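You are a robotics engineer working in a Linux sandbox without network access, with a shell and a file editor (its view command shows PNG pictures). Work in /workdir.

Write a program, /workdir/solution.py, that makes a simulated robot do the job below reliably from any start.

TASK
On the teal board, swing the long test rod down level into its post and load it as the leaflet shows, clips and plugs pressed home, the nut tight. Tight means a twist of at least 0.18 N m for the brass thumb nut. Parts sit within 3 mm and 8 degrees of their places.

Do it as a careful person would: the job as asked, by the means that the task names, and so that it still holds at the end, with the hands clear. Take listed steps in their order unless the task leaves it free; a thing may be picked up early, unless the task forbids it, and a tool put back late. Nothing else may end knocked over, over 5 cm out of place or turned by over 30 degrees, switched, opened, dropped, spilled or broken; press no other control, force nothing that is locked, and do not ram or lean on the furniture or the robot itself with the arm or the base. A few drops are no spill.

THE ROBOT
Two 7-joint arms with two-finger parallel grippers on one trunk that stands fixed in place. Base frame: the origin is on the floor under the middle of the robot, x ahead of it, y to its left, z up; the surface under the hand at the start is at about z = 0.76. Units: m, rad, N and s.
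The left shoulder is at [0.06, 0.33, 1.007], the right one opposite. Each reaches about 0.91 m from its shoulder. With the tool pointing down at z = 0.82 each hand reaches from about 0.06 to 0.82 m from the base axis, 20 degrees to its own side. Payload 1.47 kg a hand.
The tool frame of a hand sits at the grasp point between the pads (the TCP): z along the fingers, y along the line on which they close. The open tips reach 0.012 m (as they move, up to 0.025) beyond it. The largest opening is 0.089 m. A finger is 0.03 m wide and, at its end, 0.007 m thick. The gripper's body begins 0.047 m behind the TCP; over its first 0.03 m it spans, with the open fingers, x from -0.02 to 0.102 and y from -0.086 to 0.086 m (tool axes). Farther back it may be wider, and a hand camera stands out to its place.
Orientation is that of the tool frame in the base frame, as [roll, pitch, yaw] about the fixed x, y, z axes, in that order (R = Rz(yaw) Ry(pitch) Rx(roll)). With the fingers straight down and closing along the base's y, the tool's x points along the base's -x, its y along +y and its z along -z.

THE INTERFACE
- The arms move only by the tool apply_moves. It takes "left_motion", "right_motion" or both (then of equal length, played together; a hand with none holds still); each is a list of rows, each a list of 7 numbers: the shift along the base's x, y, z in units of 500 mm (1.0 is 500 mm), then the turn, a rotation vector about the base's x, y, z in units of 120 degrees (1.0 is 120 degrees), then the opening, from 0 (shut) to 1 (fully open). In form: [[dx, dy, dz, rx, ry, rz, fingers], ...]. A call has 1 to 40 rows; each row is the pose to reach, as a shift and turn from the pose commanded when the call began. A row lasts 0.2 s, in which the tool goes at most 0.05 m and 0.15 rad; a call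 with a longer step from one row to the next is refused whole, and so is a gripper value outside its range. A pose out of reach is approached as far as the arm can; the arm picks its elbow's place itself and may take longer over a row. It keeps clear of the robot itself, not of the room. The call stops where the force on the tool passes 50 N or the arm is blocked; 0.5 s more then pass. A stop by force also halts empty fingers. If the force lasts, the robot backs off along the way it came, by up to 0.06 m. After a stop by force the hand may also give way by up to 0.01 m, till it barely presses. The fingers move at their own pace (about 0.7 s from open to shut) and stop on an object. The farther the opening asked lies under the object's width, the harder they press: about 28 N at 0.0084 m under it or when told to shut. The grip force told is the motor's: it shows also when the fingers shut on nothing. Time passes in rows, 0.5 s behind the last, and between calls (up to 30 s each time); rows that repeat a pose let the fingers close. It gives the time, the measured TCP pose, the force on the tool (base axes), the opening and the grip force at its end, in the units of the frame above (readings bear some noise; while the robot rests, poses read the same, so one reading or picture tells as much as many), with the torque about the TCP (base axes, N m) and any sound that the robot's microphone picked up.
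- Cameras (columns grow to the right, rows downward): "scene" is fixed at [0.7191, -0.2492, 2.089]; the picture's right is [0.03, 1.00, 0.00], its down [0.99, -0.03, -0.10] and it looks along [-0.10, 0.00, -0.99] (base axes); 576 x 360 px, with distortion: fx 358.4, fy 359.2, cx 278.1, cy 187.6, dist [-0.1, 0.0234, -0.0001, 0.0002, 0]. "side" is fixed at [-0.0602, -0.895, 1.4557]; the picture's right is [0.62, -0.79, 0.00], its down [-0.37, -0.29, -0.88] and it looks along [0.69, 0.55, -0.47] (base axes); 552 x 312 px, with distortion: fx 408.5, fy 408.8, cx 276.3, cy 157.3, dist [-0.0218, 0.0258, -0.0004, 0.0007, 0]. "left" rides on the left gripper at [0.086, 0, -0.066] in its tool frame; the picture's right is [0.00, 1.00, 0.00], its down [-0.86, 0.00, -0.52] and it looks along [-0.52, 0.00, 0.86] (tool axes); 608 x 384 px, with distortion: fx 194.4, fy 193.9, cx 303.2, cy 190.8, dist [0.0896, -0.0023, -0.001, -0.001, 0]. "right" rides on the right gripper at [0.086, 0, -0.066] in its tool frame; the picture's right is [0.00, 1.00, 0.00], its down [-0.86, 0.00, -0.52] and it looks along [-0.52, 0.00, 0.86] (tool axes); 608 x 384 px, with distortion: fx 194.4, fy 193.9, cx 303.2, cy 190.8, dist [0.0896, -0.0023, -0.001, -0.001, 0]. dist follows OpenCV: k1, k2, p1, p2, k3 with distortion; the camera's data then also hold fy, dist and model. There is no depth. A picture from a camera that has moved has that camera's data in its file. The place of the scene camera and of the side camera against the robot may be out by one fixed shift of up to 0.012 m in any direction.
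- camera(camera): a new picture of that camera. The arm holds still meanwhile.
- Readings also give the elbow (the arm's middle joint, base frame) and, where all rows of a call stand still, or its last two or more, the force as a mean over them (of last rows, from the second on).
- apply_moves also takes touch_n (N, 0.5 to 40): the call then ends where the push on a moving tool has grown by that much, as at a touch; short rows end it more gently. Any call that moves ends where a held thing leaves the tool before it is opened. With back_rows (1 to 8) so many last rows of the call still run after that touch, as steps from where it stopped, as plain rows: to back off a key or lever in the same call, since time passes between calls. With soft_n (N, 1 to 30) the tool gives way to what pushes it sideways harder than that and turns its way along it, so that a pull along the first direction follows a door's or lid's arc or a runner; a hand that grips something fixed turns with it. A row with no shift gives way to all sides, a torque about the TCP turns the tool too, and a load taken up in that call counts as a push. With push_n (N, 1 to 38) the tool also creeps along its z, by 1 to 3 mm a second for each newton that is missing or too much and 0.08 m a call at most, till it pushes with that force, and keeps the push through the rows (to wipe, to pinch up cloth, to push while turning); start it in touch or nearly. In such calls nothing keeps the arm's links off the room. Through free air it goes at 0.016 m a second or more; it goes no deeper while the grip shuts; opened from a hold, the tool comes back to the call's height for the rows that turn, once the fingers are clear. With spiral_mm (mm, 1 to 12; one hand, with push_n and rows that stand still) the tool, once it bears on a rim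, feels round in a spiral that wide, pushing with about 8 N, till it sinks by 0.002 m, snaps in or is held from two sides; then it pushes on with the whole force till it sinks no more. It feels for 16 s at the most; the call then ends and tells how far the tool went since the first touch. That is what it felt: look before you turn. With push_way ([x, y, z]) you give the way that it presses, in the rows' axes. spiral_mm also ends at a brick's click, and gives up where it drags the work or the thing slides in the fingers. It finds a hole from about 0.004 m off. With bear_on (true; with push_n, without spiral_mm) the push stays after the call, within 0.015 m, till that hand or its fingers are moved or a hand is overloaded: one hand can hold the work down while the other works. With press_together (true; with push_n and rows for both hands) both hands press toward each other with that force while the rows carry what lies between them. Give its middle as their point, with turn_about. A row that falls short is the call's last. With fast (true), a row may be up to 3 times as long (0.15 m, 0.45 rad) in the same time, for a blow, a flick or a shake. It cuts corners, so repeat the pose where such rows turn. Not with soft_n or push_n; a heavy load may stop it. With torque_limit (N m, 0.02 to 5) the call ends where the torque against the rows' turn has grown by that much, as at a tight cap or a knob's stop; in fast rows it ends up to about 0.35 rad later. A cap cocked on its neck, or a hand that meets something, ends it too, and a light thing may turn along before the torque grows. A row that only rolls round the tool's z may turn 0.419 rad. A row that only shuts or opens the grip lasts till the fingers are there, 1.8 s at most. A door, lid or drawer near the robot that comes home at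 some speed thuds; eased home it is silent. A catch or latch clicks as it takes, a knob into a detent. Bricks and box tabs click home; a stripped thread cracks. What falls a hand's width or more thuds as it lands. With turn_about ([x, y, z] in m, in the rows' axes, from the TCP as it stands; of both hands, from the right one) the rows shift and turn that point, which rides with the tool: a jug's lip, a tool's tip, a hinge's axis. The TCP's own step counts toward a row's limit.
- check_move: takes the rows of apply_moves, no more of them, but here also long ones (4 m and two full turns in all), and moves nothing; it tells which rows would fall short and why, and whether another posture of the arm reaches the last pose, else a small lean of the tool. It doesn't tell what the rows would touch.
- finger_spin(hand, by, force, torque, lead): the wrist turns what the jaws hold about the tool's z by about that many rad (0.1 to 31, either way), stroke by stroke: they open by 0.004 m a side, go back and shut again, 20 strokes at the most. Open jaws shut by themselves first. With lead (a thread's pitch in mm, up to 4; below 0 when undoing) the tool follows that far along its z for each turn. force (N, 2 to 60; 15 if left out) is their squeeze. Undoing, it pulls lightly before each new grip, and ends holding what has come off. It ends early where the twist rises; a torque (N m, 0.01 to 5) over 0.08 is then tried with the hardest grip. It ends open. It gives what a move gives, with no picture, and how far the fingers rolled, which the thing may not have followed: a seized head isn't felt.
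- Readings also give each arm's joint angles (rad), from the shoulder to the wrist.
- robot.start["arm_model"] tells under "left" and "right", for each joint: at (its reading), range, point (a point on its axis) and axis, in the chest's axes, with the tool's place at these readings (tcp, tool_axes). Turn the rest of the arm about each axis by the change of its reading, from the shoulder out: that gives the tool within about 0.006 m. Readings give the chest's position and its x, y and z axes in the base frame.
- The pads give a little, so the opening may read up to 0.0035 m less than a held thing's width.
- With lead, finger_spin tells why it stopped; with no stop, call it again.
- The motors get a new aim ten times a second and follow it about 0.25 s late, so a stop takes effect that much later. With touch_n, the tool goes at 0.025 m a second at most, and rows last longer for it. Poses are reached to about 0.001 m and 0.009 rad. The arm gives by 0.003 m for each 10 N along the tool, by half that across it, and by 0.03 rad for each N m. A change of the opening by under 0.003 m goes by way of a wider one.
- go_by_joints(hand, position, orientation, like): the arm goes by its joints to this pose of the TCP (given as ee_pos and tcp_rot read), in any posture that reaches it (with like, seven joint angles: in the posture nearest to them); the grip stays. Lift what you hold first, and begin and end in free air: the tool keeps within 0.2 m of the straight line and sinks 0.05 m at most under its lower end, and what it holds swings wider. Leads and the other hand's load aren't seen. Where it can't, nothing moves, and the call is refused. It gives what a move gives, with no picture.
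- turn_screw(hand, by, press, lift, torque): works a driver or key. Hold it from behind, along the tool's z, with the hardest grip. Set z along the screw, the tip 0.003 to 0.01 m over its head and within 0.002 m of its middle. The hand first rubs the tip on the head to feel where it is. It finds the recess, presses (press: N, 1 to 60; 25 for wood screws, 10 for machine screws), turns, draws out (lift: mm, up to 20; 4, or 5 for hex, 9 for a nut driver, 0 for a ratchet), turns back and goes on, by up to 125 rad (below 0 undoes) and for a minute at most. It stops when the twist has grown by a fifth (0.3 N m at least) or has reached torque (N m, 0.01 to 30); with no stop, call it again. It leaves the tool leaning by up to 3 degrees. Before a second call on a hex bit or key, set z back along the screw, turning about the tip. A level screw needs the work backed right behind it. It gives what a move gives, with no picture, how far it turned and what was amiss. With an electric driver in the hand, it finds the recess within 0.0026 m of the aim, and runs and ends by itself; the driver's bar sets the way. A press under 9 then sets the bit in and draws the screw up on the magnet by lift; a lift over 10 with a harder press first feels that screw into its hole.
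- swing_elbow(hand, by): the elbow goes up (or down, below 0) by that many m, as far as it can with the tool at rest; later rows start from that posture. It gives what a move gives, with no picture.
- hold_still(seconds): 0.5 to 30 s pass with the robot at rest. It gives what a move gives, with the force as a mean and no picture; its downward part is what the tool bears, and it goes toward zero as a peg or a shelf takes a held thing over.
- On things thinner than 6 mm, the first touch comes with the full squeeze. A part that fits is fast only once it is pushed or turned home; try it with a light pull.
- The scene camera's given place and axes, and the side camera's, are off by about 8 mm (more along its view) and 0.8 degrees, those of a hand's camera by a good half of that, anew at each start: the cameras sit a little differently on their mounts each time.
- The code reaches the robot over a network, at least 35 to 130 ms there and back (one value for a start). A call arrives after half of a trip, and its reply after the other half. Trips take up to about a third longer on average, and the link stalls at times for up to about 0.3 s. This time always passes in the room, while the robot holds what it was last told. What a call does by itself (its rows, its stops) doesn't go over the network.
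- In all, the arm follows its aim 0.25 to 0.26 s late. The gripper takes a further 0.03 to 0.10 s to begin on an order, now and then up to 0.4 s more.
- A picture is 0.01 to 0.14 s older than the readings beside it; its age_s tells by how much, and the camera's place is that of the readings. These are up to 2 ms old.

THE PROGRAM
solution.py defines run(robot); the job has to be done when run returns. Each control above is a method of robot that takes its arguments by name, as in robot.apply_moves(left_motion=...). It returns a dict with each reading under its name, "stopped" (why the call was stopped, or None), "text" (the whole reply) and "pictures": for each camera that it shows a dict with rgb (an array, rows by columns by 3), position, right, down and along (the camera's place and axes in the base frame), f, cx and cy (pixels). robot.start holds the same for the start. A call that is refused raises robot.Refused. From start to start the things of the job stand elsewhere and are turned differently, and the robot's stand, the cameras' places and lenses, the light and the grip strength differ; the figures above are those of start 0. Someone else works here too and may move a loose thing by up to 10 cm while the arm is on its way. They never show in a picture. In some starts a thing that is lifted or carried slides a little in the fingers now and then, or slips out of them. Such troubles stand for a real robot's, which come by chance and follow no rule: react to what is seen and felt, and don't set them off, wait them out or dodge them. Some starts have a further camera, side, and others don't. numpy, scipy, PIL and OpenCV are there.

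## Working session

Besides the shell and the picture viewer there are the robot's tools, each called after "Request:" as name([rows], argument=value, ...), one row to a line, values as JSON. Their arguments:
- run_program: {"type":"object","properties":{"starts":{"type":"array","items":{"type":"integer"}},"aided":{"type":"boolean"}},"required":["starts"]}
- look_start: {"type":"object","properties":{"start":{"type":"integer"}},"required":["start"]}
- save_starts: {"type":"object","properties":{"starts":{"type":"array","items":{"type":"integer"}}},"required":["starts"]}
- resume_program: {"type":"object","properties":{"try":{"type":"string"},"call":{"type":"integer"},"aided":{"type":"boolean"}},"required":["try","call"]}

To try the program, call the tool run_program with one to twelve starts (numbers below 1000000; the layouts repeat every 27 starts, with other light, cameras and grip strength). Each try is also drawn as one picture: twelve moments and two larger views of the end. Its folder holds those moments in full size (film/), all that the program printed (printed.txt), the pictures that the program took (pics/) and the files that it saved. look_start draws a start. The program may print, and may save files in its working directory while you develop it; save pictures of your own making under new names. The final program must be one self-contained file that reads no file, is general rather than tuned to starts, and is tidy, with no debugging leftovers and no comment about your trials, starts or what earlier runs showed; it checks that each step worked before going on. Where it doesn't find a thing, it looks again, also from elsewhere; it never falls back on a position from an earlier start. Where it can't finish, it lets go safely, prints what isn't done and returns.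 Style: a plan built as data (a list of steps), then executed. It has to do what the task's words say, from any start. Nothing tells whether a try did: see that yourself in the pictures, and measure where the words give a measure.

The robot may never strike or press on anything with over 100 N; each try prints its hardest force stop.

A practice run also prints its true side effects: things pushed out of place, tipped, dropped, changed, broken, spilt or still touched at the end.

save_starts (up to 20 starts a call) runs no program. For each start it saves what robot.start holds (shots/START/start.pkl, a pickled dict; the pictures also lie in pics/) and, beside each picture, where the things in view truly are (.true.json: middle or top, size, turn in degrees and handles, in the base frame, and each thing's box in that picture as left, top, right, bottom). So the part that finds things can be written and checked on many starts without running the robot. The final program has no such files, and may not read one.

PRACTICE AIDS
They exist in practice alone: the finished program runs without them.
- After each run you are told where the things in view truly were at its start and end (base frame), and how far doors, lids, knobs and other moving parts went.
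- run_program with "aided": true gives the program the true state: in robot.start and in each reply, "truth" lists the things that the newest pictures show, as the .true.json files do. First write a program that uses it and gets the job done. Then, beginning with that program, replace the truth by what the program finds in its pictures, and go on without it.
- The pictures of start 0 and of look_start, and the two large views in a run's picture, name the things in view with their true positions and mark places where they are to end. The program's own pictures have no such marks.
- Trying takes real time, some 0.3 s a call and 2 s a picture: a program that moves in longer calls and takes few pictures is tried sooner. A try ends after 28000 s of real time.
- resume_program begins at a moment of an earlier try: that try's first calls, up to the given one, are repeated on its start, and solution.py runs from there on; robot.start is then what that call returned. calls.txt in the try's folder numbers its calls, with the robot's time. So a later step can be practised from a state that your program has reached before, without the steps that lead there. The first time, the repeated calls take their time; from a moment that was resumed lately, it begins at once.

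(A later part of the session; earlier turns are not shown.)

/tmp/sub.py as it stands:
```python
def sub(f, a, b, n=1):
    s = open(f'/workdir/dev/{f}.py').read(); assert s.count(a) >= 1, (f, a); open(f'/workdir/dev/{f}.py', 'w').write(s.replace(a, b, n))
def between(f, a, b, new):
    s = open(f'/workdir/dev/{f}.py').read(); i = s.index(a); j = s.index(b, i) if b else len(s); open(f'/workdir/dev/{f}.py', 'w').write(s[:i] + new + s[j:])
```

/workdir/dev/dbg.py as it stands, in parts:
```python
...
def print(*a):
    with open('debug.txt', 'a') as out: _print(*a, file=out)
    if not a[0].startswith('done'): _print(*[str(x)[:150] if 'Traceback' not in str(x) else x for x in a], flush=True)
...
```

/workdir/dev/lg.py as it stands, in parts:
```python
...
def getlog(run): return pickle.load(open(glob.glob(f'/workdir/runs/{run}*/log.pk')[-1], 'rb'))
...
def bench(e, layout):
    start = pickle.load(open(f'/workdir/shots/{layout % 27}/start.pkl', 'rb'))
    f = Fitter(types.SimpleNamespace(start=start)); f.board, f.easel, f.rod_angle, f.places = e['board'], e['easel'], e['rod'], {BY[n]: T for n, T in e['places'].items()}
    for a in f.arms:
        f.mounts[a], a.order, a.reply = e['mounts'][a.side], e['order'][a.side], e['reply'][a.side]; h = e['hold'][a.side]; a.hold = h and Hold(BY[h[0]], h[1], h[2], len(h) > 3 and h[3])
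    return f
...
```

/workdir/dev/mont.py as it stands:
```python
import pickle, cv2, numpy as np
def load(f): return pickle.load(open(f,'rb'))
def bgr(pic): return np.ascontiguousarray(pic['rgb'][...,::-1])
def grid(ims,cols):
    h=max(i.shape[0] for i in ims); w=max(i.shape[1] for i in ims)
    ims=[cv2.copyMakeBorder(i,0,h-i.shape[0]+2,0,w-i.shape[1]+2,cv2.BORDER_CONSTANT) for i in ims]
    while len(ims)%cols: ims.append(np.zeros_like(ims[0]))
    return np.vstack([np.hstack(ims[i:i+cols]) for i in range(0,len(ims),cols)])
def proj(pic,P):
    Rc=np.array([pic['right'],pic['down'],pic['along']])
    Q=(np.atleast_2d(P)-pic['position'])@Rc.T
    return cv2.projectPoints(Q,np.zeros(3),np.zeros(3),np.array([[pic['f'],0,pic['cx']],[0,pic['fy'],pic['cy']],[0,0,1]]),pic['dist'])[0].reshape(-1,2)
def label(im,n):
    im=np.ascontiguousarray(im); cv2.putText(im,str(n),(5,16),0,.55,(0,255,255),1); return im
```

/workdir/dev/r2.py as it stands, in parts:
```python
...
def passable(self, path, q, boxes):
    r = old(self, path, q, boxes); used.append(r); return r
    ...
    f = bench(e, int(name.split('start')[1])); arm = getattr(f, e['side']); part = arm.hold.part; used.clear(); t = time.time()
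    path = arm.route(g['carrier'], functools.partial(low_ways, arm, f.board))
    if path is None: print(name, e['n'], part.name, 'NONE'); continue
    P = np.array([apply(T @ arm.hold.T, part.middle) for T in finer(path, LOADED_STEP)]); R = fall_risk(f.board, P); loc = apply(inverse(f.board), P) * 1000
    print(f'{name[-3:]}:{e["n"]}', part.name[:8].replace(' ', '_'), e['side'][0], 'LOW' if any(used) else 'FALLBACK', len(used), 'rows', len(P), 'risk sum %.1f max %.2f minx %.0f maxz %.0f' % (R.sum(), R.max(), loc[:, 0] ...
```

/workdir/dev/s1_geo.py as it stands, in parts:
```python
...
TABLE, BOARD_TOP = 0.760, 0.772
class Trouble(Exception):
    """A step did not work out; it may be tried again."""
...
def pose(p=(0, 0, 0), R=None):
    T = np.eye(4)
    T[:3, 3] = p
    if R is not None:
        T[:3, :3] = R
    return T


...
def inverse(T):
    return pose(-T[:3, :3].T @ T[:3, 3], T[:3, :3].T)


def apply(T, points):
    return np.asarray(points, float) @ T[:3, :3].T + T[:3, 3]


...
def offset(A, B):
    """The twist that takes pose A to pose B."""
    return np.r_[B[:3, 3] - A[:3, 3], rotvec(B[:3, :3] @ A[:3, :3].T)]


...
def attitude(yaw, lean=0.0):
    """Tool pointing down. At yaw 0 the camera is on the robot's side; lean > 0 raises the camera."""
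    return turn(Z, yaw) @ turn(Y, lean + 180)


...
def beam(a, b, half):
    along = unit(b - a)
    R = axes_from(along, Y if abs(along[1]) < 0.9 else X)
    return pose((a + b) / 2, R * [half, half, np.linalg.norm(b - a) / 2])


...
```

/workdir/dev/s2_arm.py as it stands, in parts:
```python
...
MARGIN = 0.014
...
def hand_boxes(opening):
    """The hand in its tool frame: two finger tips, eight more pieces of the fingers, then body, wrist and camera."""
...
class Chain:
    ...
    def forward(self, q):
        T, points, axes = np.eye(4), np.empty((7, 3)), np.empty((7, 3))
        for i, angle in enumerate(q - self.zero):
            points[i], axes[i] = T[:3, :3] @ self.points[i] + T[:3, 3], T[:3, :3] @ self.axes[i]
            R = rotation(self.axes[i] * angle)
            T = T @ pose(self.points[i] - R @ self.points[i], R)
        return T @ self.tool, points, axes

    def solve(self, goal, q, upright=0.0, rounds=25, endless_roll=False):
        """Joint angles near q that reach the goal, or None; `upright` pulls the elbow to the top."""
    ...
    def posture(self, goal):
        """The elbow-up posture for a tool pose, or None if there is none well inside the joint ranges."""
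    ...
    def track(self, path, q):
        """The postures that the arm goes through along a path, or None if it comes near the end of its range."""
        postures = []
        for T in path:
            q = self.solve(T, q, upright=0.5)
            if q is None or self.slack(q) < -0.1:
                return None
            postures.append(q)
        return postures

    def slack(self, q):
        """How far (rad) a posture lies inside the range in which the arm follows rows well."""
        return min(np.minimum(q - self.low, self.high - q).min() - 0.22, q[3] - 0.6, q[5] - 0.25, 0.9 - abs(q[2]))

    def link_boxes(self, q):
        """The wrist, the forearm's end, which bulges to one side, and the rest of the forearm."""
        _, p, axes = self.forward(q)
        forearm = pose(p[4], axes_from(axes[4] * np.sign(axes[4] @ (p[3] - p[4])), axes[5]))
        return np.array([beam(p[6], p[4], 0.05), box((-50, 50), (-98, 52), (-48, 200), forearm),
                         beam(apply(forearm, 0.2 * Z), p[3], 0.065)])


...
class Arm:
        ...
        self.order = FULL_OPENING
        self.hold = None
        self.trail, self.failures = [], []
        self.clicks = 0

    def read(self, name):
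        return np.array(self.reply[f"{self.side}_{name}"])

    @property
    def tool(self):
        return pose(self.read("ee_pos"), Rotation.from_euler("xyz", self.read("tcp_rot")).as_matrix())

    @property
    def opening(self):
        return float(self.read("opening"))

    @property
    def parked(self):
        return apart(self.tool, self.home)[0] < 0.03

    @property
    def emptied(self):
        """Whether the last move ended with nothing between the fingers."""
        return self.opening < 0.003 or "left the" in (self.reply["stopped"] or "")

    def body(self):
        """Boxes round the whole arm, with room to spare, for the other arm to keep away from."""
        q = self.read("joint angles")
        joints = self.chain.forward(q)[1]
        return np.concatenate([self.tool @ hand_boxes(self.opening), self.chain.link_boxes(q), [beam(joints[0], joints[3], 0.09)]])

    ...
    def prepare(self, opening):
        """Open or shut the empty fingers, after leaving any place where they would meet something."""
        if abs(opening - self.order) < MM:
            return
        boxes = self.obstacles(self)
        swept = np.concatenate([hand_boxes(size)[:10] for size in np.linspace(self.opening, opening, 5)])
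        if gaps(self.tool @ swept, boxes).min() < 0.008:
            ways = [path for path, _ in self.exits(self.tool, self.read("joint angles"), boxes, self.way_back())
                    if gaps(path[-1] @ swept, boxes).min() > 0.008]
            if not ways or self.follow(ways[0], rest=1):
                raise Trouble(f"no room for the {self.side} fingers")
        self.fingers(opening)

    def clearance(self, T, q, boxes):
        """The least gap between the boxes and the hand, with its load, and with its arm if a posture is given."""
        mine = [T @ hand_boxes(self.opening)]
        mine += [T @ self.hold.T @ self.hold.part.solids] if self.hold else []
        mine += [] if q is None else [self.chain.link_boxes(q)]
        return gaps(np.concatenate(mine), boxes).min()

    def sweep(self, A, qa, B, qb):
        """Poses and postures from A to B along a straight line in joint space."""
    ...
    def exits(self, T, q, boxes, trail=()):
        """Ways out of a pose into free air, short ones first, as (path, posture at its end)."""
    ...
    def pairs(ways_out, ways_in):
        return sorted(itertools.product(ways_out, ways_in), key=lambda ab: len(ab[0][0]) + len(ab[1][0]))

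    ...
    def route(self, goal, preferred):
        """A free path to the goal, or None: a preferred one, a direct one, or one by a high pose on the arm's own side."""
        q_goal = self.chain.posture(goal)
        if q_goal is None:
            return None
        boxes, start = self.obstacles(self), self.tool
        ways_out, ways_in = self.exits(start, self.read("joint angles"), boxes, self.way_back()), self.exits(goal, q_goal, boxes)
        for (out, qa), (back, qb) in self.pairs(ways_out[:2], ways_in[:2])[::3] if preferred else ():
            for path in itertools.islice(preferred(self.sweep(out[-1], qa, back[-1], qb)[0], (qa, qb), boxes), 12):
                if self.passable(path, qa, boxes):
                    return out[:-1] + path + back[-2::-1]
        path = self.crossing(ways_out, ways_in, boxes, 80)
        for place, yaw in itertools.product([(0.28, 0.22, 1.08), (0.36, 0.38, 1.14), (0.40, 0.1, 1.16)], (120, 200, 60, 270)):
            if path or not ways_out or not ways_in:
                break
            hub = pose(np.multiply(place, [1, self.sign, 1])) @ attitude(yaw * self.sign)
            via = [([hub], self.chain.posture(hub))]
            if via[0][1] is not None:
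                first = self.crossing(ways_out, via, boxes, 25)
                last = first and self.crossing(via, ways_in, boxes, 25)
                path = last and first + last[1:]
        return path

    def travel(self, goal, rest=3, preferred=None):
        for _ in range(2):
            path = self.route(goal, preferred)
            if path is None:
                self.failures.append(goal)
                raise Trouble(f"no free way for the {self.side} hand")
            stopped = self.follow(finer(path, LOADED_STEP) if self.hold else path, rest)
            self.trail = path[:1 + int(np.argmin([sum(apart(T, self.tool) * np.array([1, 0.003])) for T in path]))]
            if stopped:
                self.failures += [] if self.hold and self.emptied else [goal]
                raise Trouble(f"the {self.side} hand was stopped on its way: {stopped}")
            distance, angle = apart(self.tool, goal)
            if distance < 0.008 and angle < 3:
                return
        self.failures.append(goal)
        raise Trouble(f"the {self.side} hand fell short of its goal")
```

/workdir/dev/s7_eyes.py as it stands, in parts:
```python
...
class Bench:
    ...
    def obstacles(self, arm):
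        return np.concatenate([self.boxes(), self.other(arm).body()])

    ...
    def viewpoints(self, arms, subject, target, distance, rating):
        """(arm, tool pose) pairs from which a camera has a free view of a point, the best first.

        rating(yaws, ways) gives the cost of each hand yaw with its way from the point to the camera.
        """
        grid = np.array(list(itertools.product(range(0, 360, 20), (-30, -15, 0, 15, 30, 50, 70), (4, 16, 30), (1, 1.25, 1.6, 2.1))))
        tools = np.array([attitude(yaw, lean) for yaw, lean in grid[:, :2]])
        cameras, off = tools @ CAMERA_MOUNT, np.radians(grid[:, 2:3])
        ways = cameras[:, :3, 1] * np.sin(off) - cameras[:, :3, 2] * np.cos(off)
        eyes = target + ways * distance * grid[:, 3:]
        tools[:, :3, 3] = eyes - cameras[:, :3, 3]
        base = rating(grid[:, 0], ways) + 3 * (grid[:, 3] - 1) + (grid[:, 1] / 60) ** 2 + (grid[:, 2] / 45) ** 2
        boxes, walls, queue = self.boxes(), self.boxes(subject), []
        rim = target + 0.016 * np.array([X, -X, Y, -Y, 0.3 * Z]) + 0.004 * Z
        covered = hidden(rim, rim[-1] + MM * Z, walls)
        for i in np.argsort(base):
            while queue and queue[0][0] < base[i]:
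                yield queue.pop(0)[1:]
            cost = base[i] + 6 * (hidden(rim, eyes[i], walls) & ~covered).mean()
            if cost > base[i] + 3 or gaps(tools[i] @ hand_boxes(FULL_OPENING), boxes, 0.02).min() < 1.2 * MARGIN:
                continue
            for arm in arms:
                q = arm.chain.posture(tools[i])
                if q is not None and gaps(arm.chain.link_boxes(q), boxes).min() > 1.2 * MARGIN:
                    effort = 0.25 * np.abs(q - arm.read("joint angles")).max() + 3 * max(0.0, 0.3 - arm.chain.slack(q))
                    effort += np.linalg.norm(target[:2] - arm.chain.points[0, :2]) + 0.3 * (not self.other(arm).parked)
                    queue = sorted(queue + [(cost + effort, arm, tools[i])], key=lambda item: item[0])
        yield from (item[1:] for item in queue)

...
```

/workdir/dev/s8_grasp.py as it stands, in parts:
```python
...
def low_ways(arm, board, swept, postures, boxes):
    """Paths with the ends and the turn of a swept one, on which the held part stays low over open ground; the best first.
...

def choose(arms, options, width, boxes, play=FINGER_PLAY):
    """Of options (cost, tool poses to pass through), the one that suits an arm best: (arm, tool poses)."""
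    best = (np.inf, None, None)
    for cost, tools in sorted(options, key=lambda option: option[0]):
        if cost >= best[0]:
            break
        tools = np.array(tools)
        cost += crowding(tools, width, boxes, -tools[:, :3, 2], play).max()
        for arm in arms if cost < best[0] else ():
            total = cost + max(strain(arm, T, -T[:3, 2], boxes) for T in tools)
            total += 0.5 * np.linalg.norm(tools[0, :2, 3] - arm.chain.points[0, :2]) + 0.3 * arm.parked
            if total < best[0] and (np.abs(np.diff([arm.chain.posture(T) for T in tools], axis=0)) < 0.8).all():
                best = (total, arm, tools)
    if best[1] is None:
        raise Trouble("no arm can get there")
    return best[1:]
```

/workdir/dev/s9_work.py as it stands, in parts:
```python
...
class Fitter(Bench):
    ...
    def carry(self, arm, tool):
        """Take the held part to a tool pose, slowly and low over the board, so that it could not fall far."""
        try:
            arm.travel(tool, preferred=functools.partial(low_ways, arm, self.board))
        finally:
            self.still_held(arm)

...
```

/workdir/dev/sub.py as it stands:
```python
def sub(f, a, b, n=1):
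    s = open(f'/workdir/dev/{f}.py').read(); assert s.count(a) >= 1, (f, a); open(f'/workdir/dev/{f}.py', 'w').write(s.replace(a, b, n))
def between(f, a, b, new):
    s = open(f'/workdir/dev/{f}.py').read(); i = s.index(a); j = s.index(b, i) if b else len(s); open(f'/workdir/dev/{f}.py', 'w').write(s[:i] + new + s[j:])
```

```bash
cd /workdir
cat > /tmp/e1.py <<'EOF'
exec(open('/workdir/dev/sub.py').read())
sub('s2_arm', '''        postures = []
        for T in path:
            q = self.solve(T, q, upright=0.5)
            if q is None or self.slack(q) < -0.1:
                return None''', '''        postures, least = [], np.minimum(self.margins(q), 0) - 0.1
        for T in path:
            q = self.solve(T, q, upright=0.5)
            if q is None or (self.margins(q) < least).any():
                return None''')
sub('s2_arm', '''    def slack(self, q):
        """How far (rad) a posture lies inside the range in which the arm follows rows well."""
        return min(np.minimum(q - self.low, self.high - q).min() - 0.22, q[3] - 0.6, q[5] - 0.25, 0.9 - abs(q[2]))
''', '''    def margins(self, q):
        """How far (rad) a posture lies inside each bound of the range in which the arm follows rows well."""
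        return np.r_[q - self.low - 0.22, self.high - q - 0.22, q[3] - 0.6, q[5] - 0.25, 0.9 - abs(q[2])]

    def slack(self, q):
        return self.margins(q).min()
''')
sub('s2_arm', '''    def travel(self, goal, rest=3, preferred=None):''', '''    def lift_elbow(self):
        """Bring an elbow that has sunk back to the top, where the routes expect it."""
        q = self.chain.posture(self.tool)
        sunk = 0 if q is None else self.chain.forward(q)[1][3, 2] - self.chain.forward(self.read("joint angles"))[1][3, 2]
        if sunk > 0.015:
            self.reply = self.robot.swing_elbow(hand=self.side, by=float(sunk))

    def travel(self, goal, rest=3, preferred=None):''')
sub('s2_arm', '''                raise Trouble(f"the {self.side} hand was stopped on its way: {stopped}")
''', '''                raise Trouble(f"the {self.side} hand was stopped on its way: {stopped}")
            self.lift_elbow()
''')
EOF
python3 /tmp/e1.py; cat dev/tools.py | head -20
C="166:76 171:23 185:22 185:72 167:22 167:77 170:41 170:48 170:55 170:62 170:71 172:22 172:84 186:22 188:45 188:59"
(python3 dev/r2.py 0 '0[12][81]_*' $C > /tmp/a.txt 2>&1 &  python3 dev/r2.py 1 '0[12][81]_*' $C > /tmp/b.txt 2>&1; wait); cat /tmp/a.txt /tmp/b.txt
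```

```text
import sys, pickle, numpy as np, cv2, types, glob, os
sys.path.insert(0, '/workdir/dev')
from mont import load, bgr, grid, label
for f in ['s1_geo', 's2_arm', 's3_vis', 's4_models', 's5_parts', 's6_find', 's7_eyes', 's8_grasp', 's9_work']:
    if os.path.exists(f'/workdir/dev/{f}.py'): exec(open(f'/workdir/dev/{f}.py').read())
def draw(pic, items, centre=None, size=None, zoom=2, gamma=.75, flip=True):
    h, w = pic.rgb.shape[:2]
    if centre is None: c = np.array([(w - 1) / 2, (h - 1) / 2]); size = (w, h)
    else: c = pic.project(np.array(centre))
    s = -1 if flip else 1
    W, H = int(size[0] * zoom), int(size[1] * zoom)
    M = np.array([[s * zoom, 0, (W - 1) / 2 - s * zoom * c[0]], [0, s * zoom, (H - 1) / 2 - s * zoom * c[1]]])
    im = cv2.warpAffine((255 * (pic.rgb[..., ::-1] / 255) ** gamma).astype(np.uint8), M, (W, H), flags=cv2.INTER_CUBIC)
    for shape, T in items:
        _, at, _, rim = contour(pic, shape, T, not getattr(shape, 'own', False))
        for p, r in zip(at @ M[:, :2].T + M[:, 2], rim):
            cv2.circle(im, tuple(int(v) for v in np.round(p * 16)), 12, (255, 0, 255) if r else (0, 255, 255), -1, cv2.LINE_AA, 4)
    return im
def ortho(pic, origin, u, v, nu, nv, res):
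    a, b = np.meshgrid(np.arange(*nu, res), np.arange(*nv, res))
166:76 power_pl r LOW 1 rows 25 risk sum 1.7 max 0.07 minx -93 maxz 815 slack -0.17 0s
171:23 bubble_l r LOW 1 rows 86 risk sum 7.5 max 0.36 minx -66 maxz 899 slack -0.23 2s
185:22 bubble_l r FALLBACK 24 rows 99 risk sum 61.4 max 1.57 minx -217 maxz 1055 slack 0.24 7s
185:72 power_pl l FALLBACK 24 rows 34 risk sum 3.9 max 0.16 minx -87 maxz 916 slack -1.23 2s
167:22 bubble_l r LOW 1 rows 109 risk sum 9.6 max 0.38 minx -98 maxz 900 slack -0.16 2s
167:77 power_pl l LOW 23 rows 70 risk sum 15.4 max 0.53 minx -133 maxz 904 slack -0.97 2s
170:41 weight_s l LOW 1 rows 57 risk sum 7.2 max 0.42 minx -89 maxz 924 slack -0.32 1s
170:48 large_we l LOW 1 rows 39 risk sum 5.2 max 0.48 minx -112 maxz 947 slack -0.72 2s
170:55 medium_w l LOW 1 rows 34 risk sum 4.8 max 0.47 minx -130 maxz 947 slack -0.81 2s
170:62 small_we l LOW 1 rows 56 risk sum 6.9 max 0.47 minx -10 maxz 946 slack -0.66 2s
170:71 thumb_nu l LOW 1 rows 66 risk sum 6.4 max 0.47 minx -85 maxz 948 slack -0.84 3s
172:22 bubble_l r FALLBACK 4 rows 87 risk sum 50.8 max 1.58 minx -264 maxz 1056 slack -0.06 7s
172:84 power_pl l FALLBACK 24 rows 93 risk sum 84.3 max 2.75 minx -187 maxz 1296 slack -1.08 2s
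186:22 bubble_l r LOW 1 rows 35 risk sum 4.5 max 0.37 minx -93 maxz 902 slack -0.75 1s
188:45 medium_w l LOW 1 rows 51 risk sum 5.5 max 0.47 minx -113 maxz 948 slack -0.43 2s
```

```bash
cd /workdir; cat > dev/r4.py <<'EOF'
exec(open('/workdir/dev/lg.py').read().split("if __name__")[0])
for name, n in [('021_start185', 22), ('018_start172', 22), ('021_start185', 72), ('018_start172', 84)]:
    L = getlog(name); e, g = L[n - 1], L[n]
    f = bench(e, int(name.split('start')[1])); arm = getattr(f, e['side']); goal = g['carrier']
    loc = lambda T: (apply(inverse(f.board), T[:3, 3]) * 1000).round()
    print(name, n, 'from', loc(arm.tool), arm.tool[:3, 2], arm.tool[:3, 0], 'to', loc(goal), goal[:3, 2], goal[:3, 0], 'board', f.board[:2, 3])
    boxes = arm.obstacles(arm); q = arm.read('joint angles'); qg = arm.chain.posture(goal); print(' q', q, 'ideal', arm.chain.posture(arm.tool), 'goal', qg)
    ways_out, ways_in = arm.exits(arm.tool, q, boxes, []), arm.exits(goal, qg, boxes)
    for (out, qa), (back, qb) in arm.pairs(ways_out[:2], ways_in[:2])[::3]:
        swept = arm.sweep(out[-1], qa, back[-1], qb)[0]
        print(' yaw', sum(offset(A, B)[5] for A, B in zip(swept, swept[1:])), len(out), len(back))
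        for path in itertools.islice(low_ways(arm, f.board, swept, (qa, qb), boxes), 4):
            at, why = qa, 'ok'
            least = np.minimum(arm.chain.margins(at), 0) - 0.1
            for i, T in enumerate(path):
                new = arm.chain.solve(T, at, upright=.5)
                if new is None: why = f'no ik {at}'; break
                at = new
                if (arm.chain.margins(at) < least).any(): why = f'margin {np.nonzero(arm.chain.margins(at) < least)[0]} {at}'; break
                if arm.clearance(T, at, boxes) < .6 * MARGIN: why = f'clear {at}'; break
            print('   ', i, len(path), loc(T), T[:3, 2], why)
EOF
python3 dev/r4.py
```

```text
021_start185 22 from [ 112. -280.  828.] [ 0.65  0.46 -0.61] [0.5  0.35 0.79] to [  4.   6. 906.] [ 0.79  0.   -0.61] [ 0.61 -0.    0.79] board [0.49 0.07]
 q [ 0.35  0.33 -0.2   2.24  2.18  0.49 -2.48] ideal [ 0.19  0.32 -0.03  2.23  2.19  0.45 -2.52] goal [ 0.93  0.29 -0.03  2.07 -1.42  0.67  2.06]
 yaw -0.29541188826271303 3 3
    6 50 [  66. -278.  823.] [ 0.75  0.24 -0.61] margin [6] [ 0.39  0.23 -0.15  2.35  2.93  0.35 -2.95]
    11 48 [ -41. -280.  837.] [ 0.72  0.32 -0.61] margin [6] [ 0.28 -0.1   0.    2.72  2.86  0.39 -2.96]
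    16 48 [ -71. -223.  837.] [ 0.69  0.39 -0.61] margin [ 6 11] [ 0.37 -0.13  0.08  2.74  2.99  0.38 -3.03]
    13 56 [  20. -321.  823.] [ 0.77  0.16 -0.61] margin [ 6 11] [ 0.37  0.08 -0.2   2.54  3.04  0.4  -3.05]
 yaw -0.2668865877484324 3 3
    6 46 [  65. -276.  819.] [ 0.75  0.24 -0.61] margin [ 6 11] [ 0.4   0.24 -0.15  2.35  2.95  0.36 -2.96]
    14 48 [ -51. -278.  832.] [ 0.72  0.32 -0.61] margin [6] [ 0.27 -0.12  0.02  2.75  2.9   0.41 -2.99]
    18 48 [ -65. -218.  832.] [ 0.69  0.39 -0.61] margin [ 6 11] [ 0.38 -0.09  0.08  2.71  3.    0.4  -3.05]
    11 50 [   7. -307.  832.] [ 0.75  0.24 -0.61] margin [6] [ 0.24  0.03 -0.04  2.58  2.9   0.38 -2.98]
018_start172 22 from [ 106. -299.  827.] [ 0.36 -0.35 -0.87] [ 0.62 -0.6   0.5 ] to [  6.   5. 906.] [ 0.5  -0.   -0.86] [ 0.86 -0.    0.5 ] board [ 0.54 -0.03]
 q [ 1.02  0.72 -0.96  2.05  0.38  0.36  0.7 ] ideal [ 0.16  0.43 -0.1   2.01 -0.81  0.48  1.54] goal [ 0.65  0.21 -0.04  2.12 -0.68  0.46  1.16]
 yaw 0.7633539352964054 3 3
    5 45 [  85. -278.  890.] [ 0.36 -0.35 -0.87] margin [16] [ 1.2   0.54 -1.13  2.11  0.12  0.47  0.88]
    7 49 [  85. -324.  906.] [ 0.36 -0.35 -0.87] margin [16] [ 1.12  0.45 -1.13  2.13  0.04  0.46  0.84]
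 yaw 0.7632698392952323 3 3
    6 52 [  80. -267.  888.] [ 0.36 -0.35 -0.87] margin [16] [ 1.23  0.53 -1.14  2.12  0.1   0.47  0.92]
    21 56 [  29. -276.  904.] [ 0.5  -0.   -0.86] margin [15] [ 0.16 -0.   -0.12  2.47 -0.13  0.14  0.16]
021_start185 72 from [-103.  -10.  824.] [ 0.64  0.32 -0.7 ] [-0.59 -0.38 -0.71] to [ -44. -165.  835.] [ 0.7   0.   -0.71] [0.71 0.   0.7 ] board [0.49 0.07]
 q [-1.16 -0.27  2.13  2.47 -0.98  0.69 -0.78] ideal [ 0.94  0.15  0.05  2.44 -1.18  0.88 -0.66] goal [ 1.04  0.39 -0.07  2.08 -1.32  0.62  2.1 ]
 yaw 1.762827444395175 1 3
    25 48 [ -43. -121.  846.] [ 0.2   0.12 -0.97] margin [1] [-1.32 -1.96  1.1   1.84  1.7   1.92 -1.39]
    26 48 [-64. -56. 845.] [ 0.27 -0.07 -0.96] margin [1] [-1.08 -1.92  1.27  2.27  1.78  1.75 -1.05]
    45 48 [ -61. -150.  851.] [ 0.7   0.   -0.71] margin [1] [-0.78 -1.93  1.49  2.15  1.63  1.07  0.28]
    24 50 [ -76. -183.  846.] [ 0.23  0.23 -0.95] margin [1] [-1.32 -1.96  1.02  1.62  1.66  1.95 -1.45]
 yaw 1.7926570678826135 3 3
    23 49 [ -93. -135.  835.] [ 0.19  0.12 -0.97] margin [1] [-1.16 -1.95  1.16  1.91  1.66  1.9  -1.33]
    27 49 [-100.  -55.  832.] [ 0.37 -0.12 -0.92] margin [1] [-0.82 -1.98  1.39  2.46  1.86  1.62 -0.73]
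    43 49 [ -83. -150.  824.] [ 0.7   0.   -0.71] margin [1] [-0.69 -1.92  1.58  2.18  1.62  1.01  0.34]
    26 51 [ -52. -184.  846.] [ 0.25  0.26 -0.93] margin [1] [-1.38 -1.92  1.03  1.53  1.62  1.9  -1.53]
018_start172 84 from [ -72. -110.  822.] [ 0.85 -0.15 -0.5 ] [ 0.49 -0.08  0.87] to [ -40. -165.  835.] [ 0.5   0.01 -0.87] [-0.87 -0.   -0.5 ] board [ 0.54 -0.03]
 q [-1.09 -1.18  1.98  2.14 -0.06 -0.12  1.41] ideal [ 1.1   0.55 -0.09  1.98 -1.82  0.7   2.46] goal [ 1.06  0.71 -0.12  1.53 -0.58  0.68 -1.74]
 yaw -1.8641294271501423 1 3
    4 39 [ -53. -108.  839.] [ 0.78 -0.25 -0.58] margin [15] [-1.25 -0.98  2.    2.13 -0.4  -0.25  1.37]
    8 41 [ -86. -160.  840.] [ 0.73 -0.3  -0.61] margin [16] [-1.26 -0.91  2.09  2.04 -0.41 -0.14  1.28]
    9 45 [ -54. -213.  839.] [ 0.82 -0.21 -0.54] margin [16] [-1.3  -1.13  2.1   1.74 -0.12  0.08  1.3 ]
    6 47 [-105.  -74.  839.] [ 0.82 -0.21 -0.54] margin [15] [-0.97 -1.06  1.87  2.34 -0.34 -0.24  1.53]
 yaw -1.894170011132823 3 3
    3 41 [ -70. -108.  826.] [ 0.78 -0.25 -0.57] margin [15] [-1.2  -1.02  2.    2.17 -0.34 -0.26  1.38]
    6 41 [ -70. -178.  839.] [ 0.78 -0.25 -0.57] margin [16] [-1.26 -1.01  2.09  1.94 -0.22 -0.06  1.26]
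    6 53 [-98. -58. 825.] [ 0.85 -0.15 -0.5 ] margin [15] [-0.95 -1.16  1.89  2.36 -0.21 -0.22  1.57]
    13 55 [-109. -230.  826.] [ 0.78 -0.25 -0.57] margin [16] [-1.18 -1.13  2.11  1.8   0.09  0.08  1.09]
```

```bash
cd /workdir; cat > /tmp/e2.py <<'EOF'
exec(open('/workdir/dev/sub.py').read())
sub('s2_arm', '''    @property
    def opening(self):''', '''    @property
    def joints(self):
        """The joint angles; of the two sets that give the same shoulder, the one with the upper arm less twisted."""
        q = self.read("joint angles")
        if abs(q[2]) > np.pi / 2:
            q[:3] = q[0] - np.pi * np.sign(q[0]), -q[1], q[2] - np.pi * np.sign(q[2])
        return q

    @property
    def opening(self):''')
sub('s2_arm', '''        q = self.read("joint angles")
        joints = self.chain.forward(q)[1]
        return np.concatenate([self.tool @ hand_boxes(self.opening), self.chain.link_boxes(q), [beam(joints[0], joints[3], 0.09)]])''',
'''        upper_arm = beam(*self.chain.forward(self.joints)[1][[0, 3]], 0.09)
        return np.concatenate([self.tool @ hand_boxes(self.opening), self.chain.link_boxes(self.joints), [upper_arm]])''')
sub('s2_arm', 'self.exits(self.tool, self.read("joint angles"), boxes', 'self.exits(self.tool, self.joints, boxes')
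sub('s2_arm', 'self.exits(start, self.read("joint angles"), boxes', 'self.exits(start, self.joints, boxes')
sub('s2_arm', 'self.chain.forward(self.read("joint angles"))[1][3, 2]', 'self.chain.forward(self.joints)[1][3, 2]')
sub('s7_eyes', 'arm.read("joint angles")', 'arm.joints')
sub('s2_arm', '''            for path in itertools.islice(preferred(self.sweep(out[-1], qa, back[-1], qb)[0], (qa, qb), boxes), 12):
                if self.passable(path, qa, boxes):
                    return out[:-1] + path + back[-2::-1]
''', '''            path = preferred((out[-1], qa), (back[-1], qb), boxes)
            if path:
                return out[:-1] + path + back[-2::-1]
''')
sub('s8_grasp', '''def choose(arms,''', '''def low_route(arm, board, start, end, boxes):
    """A low path between two (tool pose, posture) pairs; by way of an upright hand where the wrist can't turn directly."""
    def leg(a, b):
        ways = low_ways(arm, board, arm.sweep(*a, *b)[0], (a[1], b[1]), boxes)
        return next((path for path in itertools.islice(ways, 12) if arm.passable(path, a[1], boxes)), None)

    path = leg(start, end)
    if path:
        return path
    between = np.clip(apply(inverse(board), (start[0][:3, 3] + end[0][:3, 3]) / 2)[1], -0.2, 0.2)
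    stops = [board @ pose([-0.07, between, BOARD_TOP + 0.1]) @ attitude(yaw) for yaw in range(0, 360, 30)]
    stops = [(T, q) for T, q in zip(stops, map(arm.chain.posture, stops)) if q is not None and arm.clearance(T, q, boxes) > MARGIN]
    for stop in sorted(stops, key=lambda stop: sum((stop[1][6] + stop[1][4] - q[6] - q[4]) ** 2 for _, q in (start, end)))[:3]:
        first = leg(start, stop)
        last = first and leg(stop, end)
        if last:
            return first + last[1:]
    return None


def choose(arms,''')
sub('s9_work', 'functools.partial(low_ways, arm, self.board)', 'functools.partial(low_route, arm, self.board)')
EOF
python3 /tmp/e2.py; sed -i 's/low_ways, arm/low_route, arm/' dev/r2.py dev/r1.py; sed -i "s/'LOW' if any(used) else 'FALLBACK'/'LOW' if used and used[-1] else 'FALLBACK'/" dev/r2.py; grep -n low_ways dev/*.py dev/*.sh | grep -v "^dev/sol_\|^dev/s8"
C="185:22 185:72 167:77 172:22 172:84 170:48"
(python3 dev/r2.py 0 '0[12][81]_*' $C > /tmp/a.txt 2>&1 &  python3 dev/r2.py 1 '0[12][81]_*' $C > /tmp/b.txt 2>&1; wait); cat /tmp/a.txt /tmp/b.txt
```

```text
dev/g10.py:17:            t0 = time.time(); path = arm.route(goal, functools.partial(low_ways, arm, b.board)); del arm.passable
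dev/g11.py:26:    path = arm.route(goal, functools.partial(low_ways, arm, b.board)); print(dict(why))
dev/r4.py:12:        for path in itertools.islice(low_ways(arm, f.board, swept, (qa, qb), boxes), 4):
185:22 bubble_l r LOW 18 rows 118 risk sum 9.3 max 0.39 minx -88 maxz 903 slack 0.24 6s
185:72 power_pl l LOW 1 rows 55 risk sum 3.2 max 0.10 minx -87 maxz 832 slack -1.23 1s
167:77 power_pl l LOW 1 rows 48 risk sum 3.0 max 0.10 minx -89 maxz 832 slack -0.97 2s
170:48 large_we l LOW 2 rows 38 risk sum 5.2 max 0.48 minx -112 maxz 947 slack -0.72 2s
172:22 bubble_l r LOW 5 rows 85 risk sum 7.3 max 0.38 minx -83 maxz 903 slack -0.06 6s
172:84 power_pl l LOW 1 rows 50 risk sum 3.4 max 0.10 minx -55 maxz 834 slack -1.08 1s
```

```bash
cd /workdir; sed -i 's/low_ways, arm/low_route, arm/' dev/g10.py dev/g11.py; cat dev/s4_models.py dev/s5_parts.py; cat dev/gw.py dev/g20.py dev/g21.py; ls shots/3 shots/3/pics; cat shots/3/pics/*scene*.true.json | python3 -c "
import json,sys
d=json.load(sys.stdin)
for t in (d if isinstance(d,list) else d['things']): print(t)
"
```

```text
# ---------------------------------------------------------------- the kit (mm; board frame: origin under the board's middle, on the floor)

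def about(size, middle=0.0):
    return middle - size / 2, middle + size / 2


def block(size, at, heights):
    return box(about(size[0], at[0]), about(size[1], at[1]), heights)


SIGNS = list(itertools.product((-1, 1), repeat=2))
SLAB = block((280, 660), (0, 0), (760, 772))
PLATE = block((150, 390), (35, 0), (772, 778))
POST_SOCKET = block((24.5, 30.2), (20, 75), (778, 792))
PLUG_SOCKET = block((20.3, 34.3), (-20, -165), (778, 792))
POST_HOLDER = block((18, 24), (30, -260), (772, 788))
HOLDERS = [block((12.8, 28.1), (-60, -270), (772, 785.7)), block((4.4, 20), (-90, -180), (772, 786.2)),
           block((4.5, 28), (50, 260), (772, 790)), POST_HOLDER]
CORNERS = [box((35 + a * x0, 35 + a * 83.7), (b * y0, b * y1), (772, 777))
           for a, b in SIGNS for x0, y0, y1 in ((76, 177.5, 196.3), (57.7, 196.3, 203.6))]
PEGS = [tube(6.6, (772, 775.7), at=(x, y, 0)) for x, y in ((-90, -100), (-90, 100), (-90, 180), (-45, 270))]
PEG_BOXES = np.array(PEGS)
BOARD = Shape([SLAB, PLATE, POST_SOCKET, PLUG_SOCKET] + HOLDERS + CORNERS, PEGS, spacing=4,
              loops=[("face", block((4.4, 19.2), (-20, -165), (778, 792)))])

PIVOT = pose([0.020, -0.135, 0.857])
MOTOR_AXIS = pose([0, -0.128, 0.905]) @ turn(X, 38)
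MOTOR = [box((27, 66), (-172, -93), (778, 912)), box((8, 30), (-145, -125), (847, 867)), box((-12, 75), (-192, -160), (778, 785)),
         box((42, 108), (-45, 105), (-32, 32), MOTOR_AXIS), box((58, 92), (-80, -45), (-14, 14), MOTOR_AXIS),
         *(box((14, 80), (-45, 45), (-19, 19), PIVOT @ turn(X, angle)) for angle in (0, 45, 90, 135))]
ROD_BOXES = [box((-2, 2), (-12, 304), (-8, 8))] + [box((-6.5, 6.5), about(3, s), (2.5, 5.5)) for s in (126, 152, 262, 296)]
ROD_WIDTH, ROD_RAISED, OVER_POST = 0.004, 54.8, 7
LEAFLET = pose([0.186, 0.298, 0.760])
SHEET = turn(Y, 28) @ pose(R=axes_from(-X, Z))
EASEL = box((-212, 212), (0, 302), (-110, 2), SHEET)
EASEL_AT_MOST = box((-275, 275), (-30, 302), (-110, 40), SHEET)
PRINT = Shape(loops=[("face", box((106, 197.5), (33.5, 69), (0, 1), SHEET))], spacing=3)
RISER_LEG = Shape(tubes=[tube(22, (760, 836), at=(182, -99, 0)), tube(38, (760, 766), at=(182, -99, 0))], spacing=3)
ROOM = [box((-175, 700), (-1200, 560), (660, 760)), box((200, 900), (520, 1200), (660, 1000)),
        box((155, 600), (-620, -70), (836, 858)), *RISER_LEG.tubes,
        box((205, 600), (-620, -70), (760, 836)), box((163, 600), (-620, -420), (760, 900)),
        box((175, 212), (-270, -190), (858, 888)), box((186, 200), (-420, -60), (858, 868)),
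        box((225, 600), (-620, -70), (858, 920)), box((192, 310), (-75, -12), (845, 890)),
        box((270, 400), (-160, 10), (858, 972))]


UPRIGHT, ON_SIDE, ON_END = [np.eye(4)], [turn(X, 90)], [turn(Y, 90)]


class Part:
    """A loose part. Its frame has the origin under its middle, x along its length and z up as it is fitted.

    holds: where fingers may grip it, as (turn of the closing line from y, width, half length, heights), in mm.
    seat: its place in the board's frame. entry: how far (mm) it goes in from the first touch.
    rests: the ways in which it can be put down. push: the force (N) that presses it home.
    proud: how far (mm) above its seat the hand may leave it, to be pressed home from above.
    """

    def __init__(self, name, colour, shape, holds=(), seat=None, entry=0, rests=UPRIGHT, push=0, proud=0):
        self.name, self.colour, self.shape, self.holds = name, colour, shape, holds
        self.seat, self.entry, self.rests, self.push, self.proud = seat, entry * MM, rests, push, proud * MM
        self.is_round = len(shape.boxes) == 0
        self.turns = np.array([turn(Z, a) for a in range(0, 360, 15 if self.is_round else 180)])
        rounded = [C @ turn(Z, a) @ np.diag([0.97, 0.42, 1, 1]) for C in shape.tubes for a in (0, 45, 90, 135)]
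        self.solids = np.reshape(list(shape.boxes) + rounded, (-1, 4, 4))
        self.middle = (shape.hull.max(0) + shape.hull.min(0)) / 2
        self.bulk = self.solids[np.argmax(np.abs(np.linalg.det(self.solids))), :3, 3]

    def overturned(self, T):
        """The pose in which its bulk is where it is in T, but the other way up."""
        return T @ pose(self.bulk) @ turn(X, 180) @ pose(-self.bulk)

    def differ(self, A, B):
        """Distance (m) and angle (degrees) between two of its poses, its symmetry allowed for."""
        cosine = A[:3, 2] @ B[:3, 2] if self.is_round else min(A[:3, 2] @ B[:3, 2], abs(A[:3, 0] @ B[:3, 0]))
        return np.linalg.norm(apply(A, self.middle) - apply(B, self.middle)), np.degrees(np.arccos(min(1.0, cosine)))


def seat(x, y, z):
    return pose(np.array([x, y, z]) * MM) @ turn(Z, 90)


def bore(diameter, height):
    """The two rims of a hole along z."""
    return [("ring", tube(diameter, (0, height)) @ turn(X, flip)) for flip in (0, 180)]


def disc(name, colour, diameter, height, z, entry):
    shape = Shape(tubes=[tube(diameter, (0, height))], loops=bore(9, height))
    holds = [(a, diameter, 1, (0, height)) for a in range(0, 180, 15)]
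    return Part(name, colour, shape, holds, seat(20, 145, z), entry, UPRIGHT + ON_SIDE)


POST = Part("rest post", BLUE,
            Shape([block((14, 8), (0, 0), (0, 14)), block((21.7, 17.6), (0, 0), (14, 69))]
                  + [box(about(21.7), (s * 3, s * 8.8), (69, 81.5)) for s in (1, -1)], rounding=0.5),
            [(0, 17.6, 10, (55, 75)), (90, 21.7, 8, (55, 75))], seat(20, 75, 779), 14, ON_SIDE + ON_END, push=12)
LEVEL = Part("bubble level", ORANGE_AND_LIME,
             Shape([box(about(44), about(15.7), (12, 18))]
                   + [box(about(20), (s * 3.8, s * 7.85), (0, 12)) for s in (1, -1)]
                   + [box((s * 16, s * 22), about(15.7), (18, 29)) for s in (1, -1)],
                   [tube(10.2, about(32), 0, (0, 0, 23.3))], rounding=0.7),
             [(0, 15.7, 10, (5, 18)), (90, 44, 7, (13, 28))], seat(20, 5, 853.3), 12, UPRIGHT + ON_SIDE, push=12)
SADDLE = Part("weight saddle", None,
              Shape([box(about(28), about(22), (17, 25))] + [box(about(28), (s * 2.35, s * 11), (0, 17)) for s in (1, -1)],
                    [tube(7.7, (25, 69.5))], rounding=0.4),
              [(0, 22, 13, (4, 25)), (90, 28, 10, (14, 25))], seat(20, 145, 849), 17, UPRIGHT + ON_SIDE + ON_END, push=12)
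LARGE = disc("large weight", slate, 52, 12, 874, 44.5)
MEDIUM = disc("medium weight", RED, 40, 10.5, 886, 32.5)
SMALL = disc("small weight", GREEN, 29.6, 10, 896.5, 22)
WEIGHTS = [LARGE, MEDIUM, SMALL]
NUT = Part("thumb nut", BRASS, Shape(tubes=[tube(25.6, (3.5, 14)), tube(16, (0, 3.5))], loops=bore(8.5, 14)),
           [(a, 25.5, 1, (3.5, 14)) for a in range(0, 180, 15)], seat(20, 145, 906.5), 12, UPRIGHT + ON_SIDE, proud=6.9)
PLUG = Part("power plug", RED,
            Shape([box(about(27.5), about(12.5), (12.3, 36))]
                  + [box((s * 3, s * 9), about(2.8), (0, 12.3)) for s in (1, -1)], rounding=1.2),
            [(0, 12.5, 12, (14, 35)), (90, 27.5, 5, (14, 35))], seat(-20, -165, 780), 12, ON_SIDE, push=25, proud=4.5)
PARTS = [POST, LEVEL, SADDLE, LARGE, MEDIUM, SMALL, NUT, PLUG]
POST_IN_HOLDER = seat(30, -260, 773)
ROD_END = Part("test rod", None, Shape([box((-2, 2), (222, 303), (-8, 8))] + ROD_BOXES[-2:]))
exec(open('/workdir/dev/g1.py').read().split("if __name__")[0])
import resource
def scene(n, part):
    b = world(n); b.rod_angle = 0 if part is not POST else ROD_RAISED
    for p in PARTS:
        if p is part: break
        b.places[p] = b.board @ p.seat
    return b
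def lying(b, part, x, y, yaw, rest): return resting(part, b.board, (pose(apply(b.board, [x * MM, y * MM, .77])) @ turn(Z, yaw) @ rest @ pose(-part.middle))[None])[0]
def mem(): return resource.getrusage(0).ru_maxrss // 1000
def put(arm, T, w):
    q = arm.chain.posture(T); arm.reply = {'stopped': None, f'{arm.side}_ee_pos': T[:3, 3], f'{arm.side}_tcp_rot': Rotation.from_matrix(T[:3, :3]).as_euler('xyz'), f'{arm.side}_opening': w, f'{arm.side}_joint angles': q}; return q is not None
def px(b, P): L = apply(inverse(b.board), P) * 1000; return np.int32(np.stack([400 - L[..., 1] * .9, 230 - L[..., 0] * .9], -1))
def plan_view(b):
    im = np.full((410, 800, 3), 255, np.uint8)
    for B in sorted(b.boxes(), key=lambda B: B[2, 3] + np.abs(B[2, :3]).sum()):
        top = B[2, 3] + np.abs(B[2, :3]).sum(); g = int(np.clip(235 - (top - .76) * 700, 90, 240))
        cv2.fillConvexPoly(im, cv2.convexHull(px(b, apply(B, list(itertools.product((-1, 1), repeat=3))))), (g, g, g))
    return im
"""rake poses: g20.py N"""
exec(open('/workdir/dev/gw.py').read())
n = int(sys.argv[1]); b = scene(n, POST); P = b.places[PLUG]; b.places.pop(POST); boxes = b.boxes(PLUG); rng = np.random.default_rng(0)
hull = apply(P, PLUG.shape.hull); Lh = apply(inverse(b.board), hull) * 1000; print(Lh.min(0), Lh.max(0))
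def make(v, h):
    g = pose([0, 0, .071]) @ turn(Z, h) @ attitude(0, v[3]) @ pose([0, 0, .006 - tip_reach(.02)])
    R = attitude(v[0], v[1]) @ turn(X, v[2]) @ inverse(g); R[:3, 3] = apply(b.board, [v[4] * MM, v[5] * MM, v[6] * MM]); return R, R @ g
def ev(v, h, show=False):
    post, tool = make(v, h); w = .0176 if h == 0 else .0217
    mine = np.r_[tool @ hand_boxes(w), post @ POST.solids]; want = np.r_[ROOM_WANTED, [MM] * 4]
    D = gaps(mine, boxes, .02); s = D.min(1) - want
    free = gaps(mine, P @ PLUG.solids, .01).min() - .001
    bite = max(-gaps(shifted(post, -d * Y) @ POST.solids[:2], P @ PLUG.solids[:1], .05).min() for d in (.015, .03)) - .005
    if show: print(h, v.round(), 'bite %.1f' % (bite * 1000), post[:3, 2].round(2), tool[:3, 2].round(2), [(int(k), int(D[k].argmin()), round(float(D[k].min()) * 1000, 1)) for k in np.argsort(s)[:3]], [a.side[0] for a in b.arms if strain(a, tool, Z, boxes) < np.inf])
    return min(s.min(), free, bite, (60 - abs(v[3])) * MM)
N = 6000
V = np.c_[rng.uniform(0, 360, N), rng.uniform(-70, 70, N), rng.normal(0, 25, N), rng.uniform(-45, 45, N), rng.uniform(125, 155, N), Lh[:, 1].max() + rng.uniform(0, 12, N), rng.uniform(765, 780, N)]; H = rng.choice([0, 90], N)
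S = np.array([ev(v, h) for v, h in zip(V, H)])
for i in np.argsort(-S)[:10]:
    v, s = V[i], S[i]
    for k in range(1200):
        w = v + rng.normal(size=7) * [4, 4, 4, 4, 1.5, 1.5, 1] * rng.choice([.3, 1]); t = ev(w, H[i])
        if t > s: v, s = w, t
    print('%.1f' % (s * 1000), end=' '); ev(v, H[i], True)
exec(open('/workdir/dev/gw.py').read())
n = int(sys.argv[1]); b = scene(n, PLUG); boxes = b.boxes(PLUG)
for x in (128, 'edge', 172):
    line = f'{x}:'
    for y in (-205, -220, -235, -260, -300):
        line += f' {y}:'
        for yaw in (0, 60, 120, 270):
            T = lying(b, PLUG, 160 if x == 'edge' else x, y, yaw, turn(X, 90))
            if x == 'edge':
                T = shifted(T, X * (b.board[0, 3] + .141 - apply(T, PLUG.shape.hull)[:, 0].min())); T = resting(PLUG, b.board, T[None])[0]
            elif x == 128: T = shifted(T, Z * (.772 - apply(T, PLUG.shape.hull)[:, 2].min()))
            G = rough_grasps(PLUG, T, b.board); ok = []
            for w in {g.width for g in G}:
                some = [g for g in G if g.width == w]; tools = T @ np.array([g.tool for g in some])
                ok += [g for g, c in zip(some, crowding(tools, w, boxes, -tools[:, :3, 2])) if c < np.inf]
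            line += 'Y' if any(strain(a, T @ g.tool, -(T @ g.tool)[:3, 2], boxes) < np.inf for g in ok[:300] for a in b.arms) else '-'
    print(line, flush=True)
shots/3:
pics
start.pkl

shots/3/pics:
000_left.json
000_left.png
000_left.true.json
000_right.json
000_right.png
000_right.true.json
000_scene.json
000_scene.png
000_scene.true.json
000_side.json
000_side.png
000_side.true.json
{'name': 'large test weight', 'centre': [0.451, 0.316, 0.778], 'size': [0.05, 0.05, 0.012], 'yaw': -99.0, 'tilt': 0, 'foot_top_z': [0.772, 0.784], 'box': [385, 240, 399, 252]}
{'name': 'medium test weight', 'centre': [0.292, 0.244, 0.772], 'size': [0.039, 0.039, 0.011], 'yaw': 30.0, 'tilt': 22, 'foot_top_z': [0.757, 0.787], 'box': [397, 201, 406, 211]}
{'name': 'small test weight', 'centre': [0.335, 0.333, 0.777], 'size': [0.029, 0.029, 0.01], 'yaw': -71.0, 'tilt': 0, 'foot_top_z': [0.772, 0.782], 'box': [408, 224, 416, 231]}
{'name': 'forked rest post', 'centre': [0.475, -0.24, 0.814], 'size': [0.022, 0.018, 0.081], 'yaw': -90.0, 'tilt': 0, 'foot_top_z': [0.773, 0.854], 'box': [286, 155, 294, 165]}
{'name': 'weight saddle', 'centre': [0.319, 0.037, 0.807], 'size': [0.028, 0.022, 0.069], 'yaw': 128.0, 'tilt': 0, 'foot_top_z': [0.772, 0.841], 'box': [358, 175, 366, 182]}
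{'name': 'brass thumb nut', 'centre': [0.334, -0.319, 0.772], 'size': [0.025, 0.025, 0.014], 'yaw': 179.0, 'tilt': 52, 'foot_top_z': [0.758, 0.786]}
{'name': 'clip-on bubble level', 'centre': [0.287, -0.213, 0.774], 'size': [0.044, 0.016, 0.029], 'yaw': 90.0, 'tilt': 0, 'foot_top_z': [0.76, 0.789], 'box': [318, 131, 327, 141]}
{'name': 'power link plug', 'centre': [0.587, -0.119, 0.779], 'size': [0.028, 0.013, 0.036], 'yaw': 124.0, 'tilt': 117, 'foot_top_z': [0.76, 0.797], 'box': [290, 196, 297, 204]}
{'name': 'long test rod', 'centre': [0.465, -0.03, 0.977], 'handles': [[0.465, -0.008, 1.008]], 'moves': 'turns', 'axis': [1.0, 0.0, 0.0], 'pivot': [0.465, -0.115, 0.857], 'now': 54.8, 'shut_open': [0.0, 55.0], 'box': [312, 174, 365, 196]}
{'name': 'torque stand', 'centre': [0.48, 0.02, 0.882], 'size': [0.39, 0.15, 0.219], 'yaw': -90.0, 'tilt': 0, 'foot_top_z': [0.772, 0.991], 'box': [288, 162, 380, 249]}
{'name': 'torque test kit board', 'centre': [0.445, 0.02, 0.775], 'size': [0.66, 0.28, 0.03], 'yaw': -90.0, 'tilt': 0, 'foot_top_z': [0.76, 0.79], 'box': [261, 126, 417, 276]}
{'name': 'red motor switch', 'centre': [0.638, -0.21, 0.878], 'handles': [[0.638, -0.211, 0.881]], 'moves': 'turns', 'axis': [1.0, 0.0, 0.0], 'pivot': [0.638, -0.21, 0.876], 'now': 12.0, 'shut_open': [-12.0, 12.0], 'box': [265, 187, 272, 194]}
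{'name': 'black switch box', 'centre': [0.638, -0.21, 0.865], 'size': [0.07, 0.032, 0.02], 'yaw': -90.0, 'tilt': 0, 'foot_top_z': [0.855, 0.875], 'box': [260, 183, 277, 200]}
{'name': 'red battery lead', 'centre': [0.693, -0.05, 0.88], 'corners': [[0.759, -0.052, 0.963], [0.74, 0.002, 0.88], [0.636, -0.098, 0.857], [0.638, -0.171, 0.863]], 'top_z': 0.963, 'box': [276, 198, 299, 249]}
{'name': 'red crocodile clip', 'centre': [0.759, -0.078, 0.963], 'size': [0.044, 0.012, 0.01], 'yaw': -85.0, 'tilt': 0, 'foot_top_z': [0.958, 0.968], 'box': [268, 231, 277, 241]}
{'name': 'torque test leaflet', 'centre': [0.732, 0.321, 0.893], 'size': [0.42, 0.193, 0.265], 'yaw': -94.0, 'tilt': 0, 'foot_top_z': [0.76, 1.025], 'box': [296, 244, 403, 373]}
```

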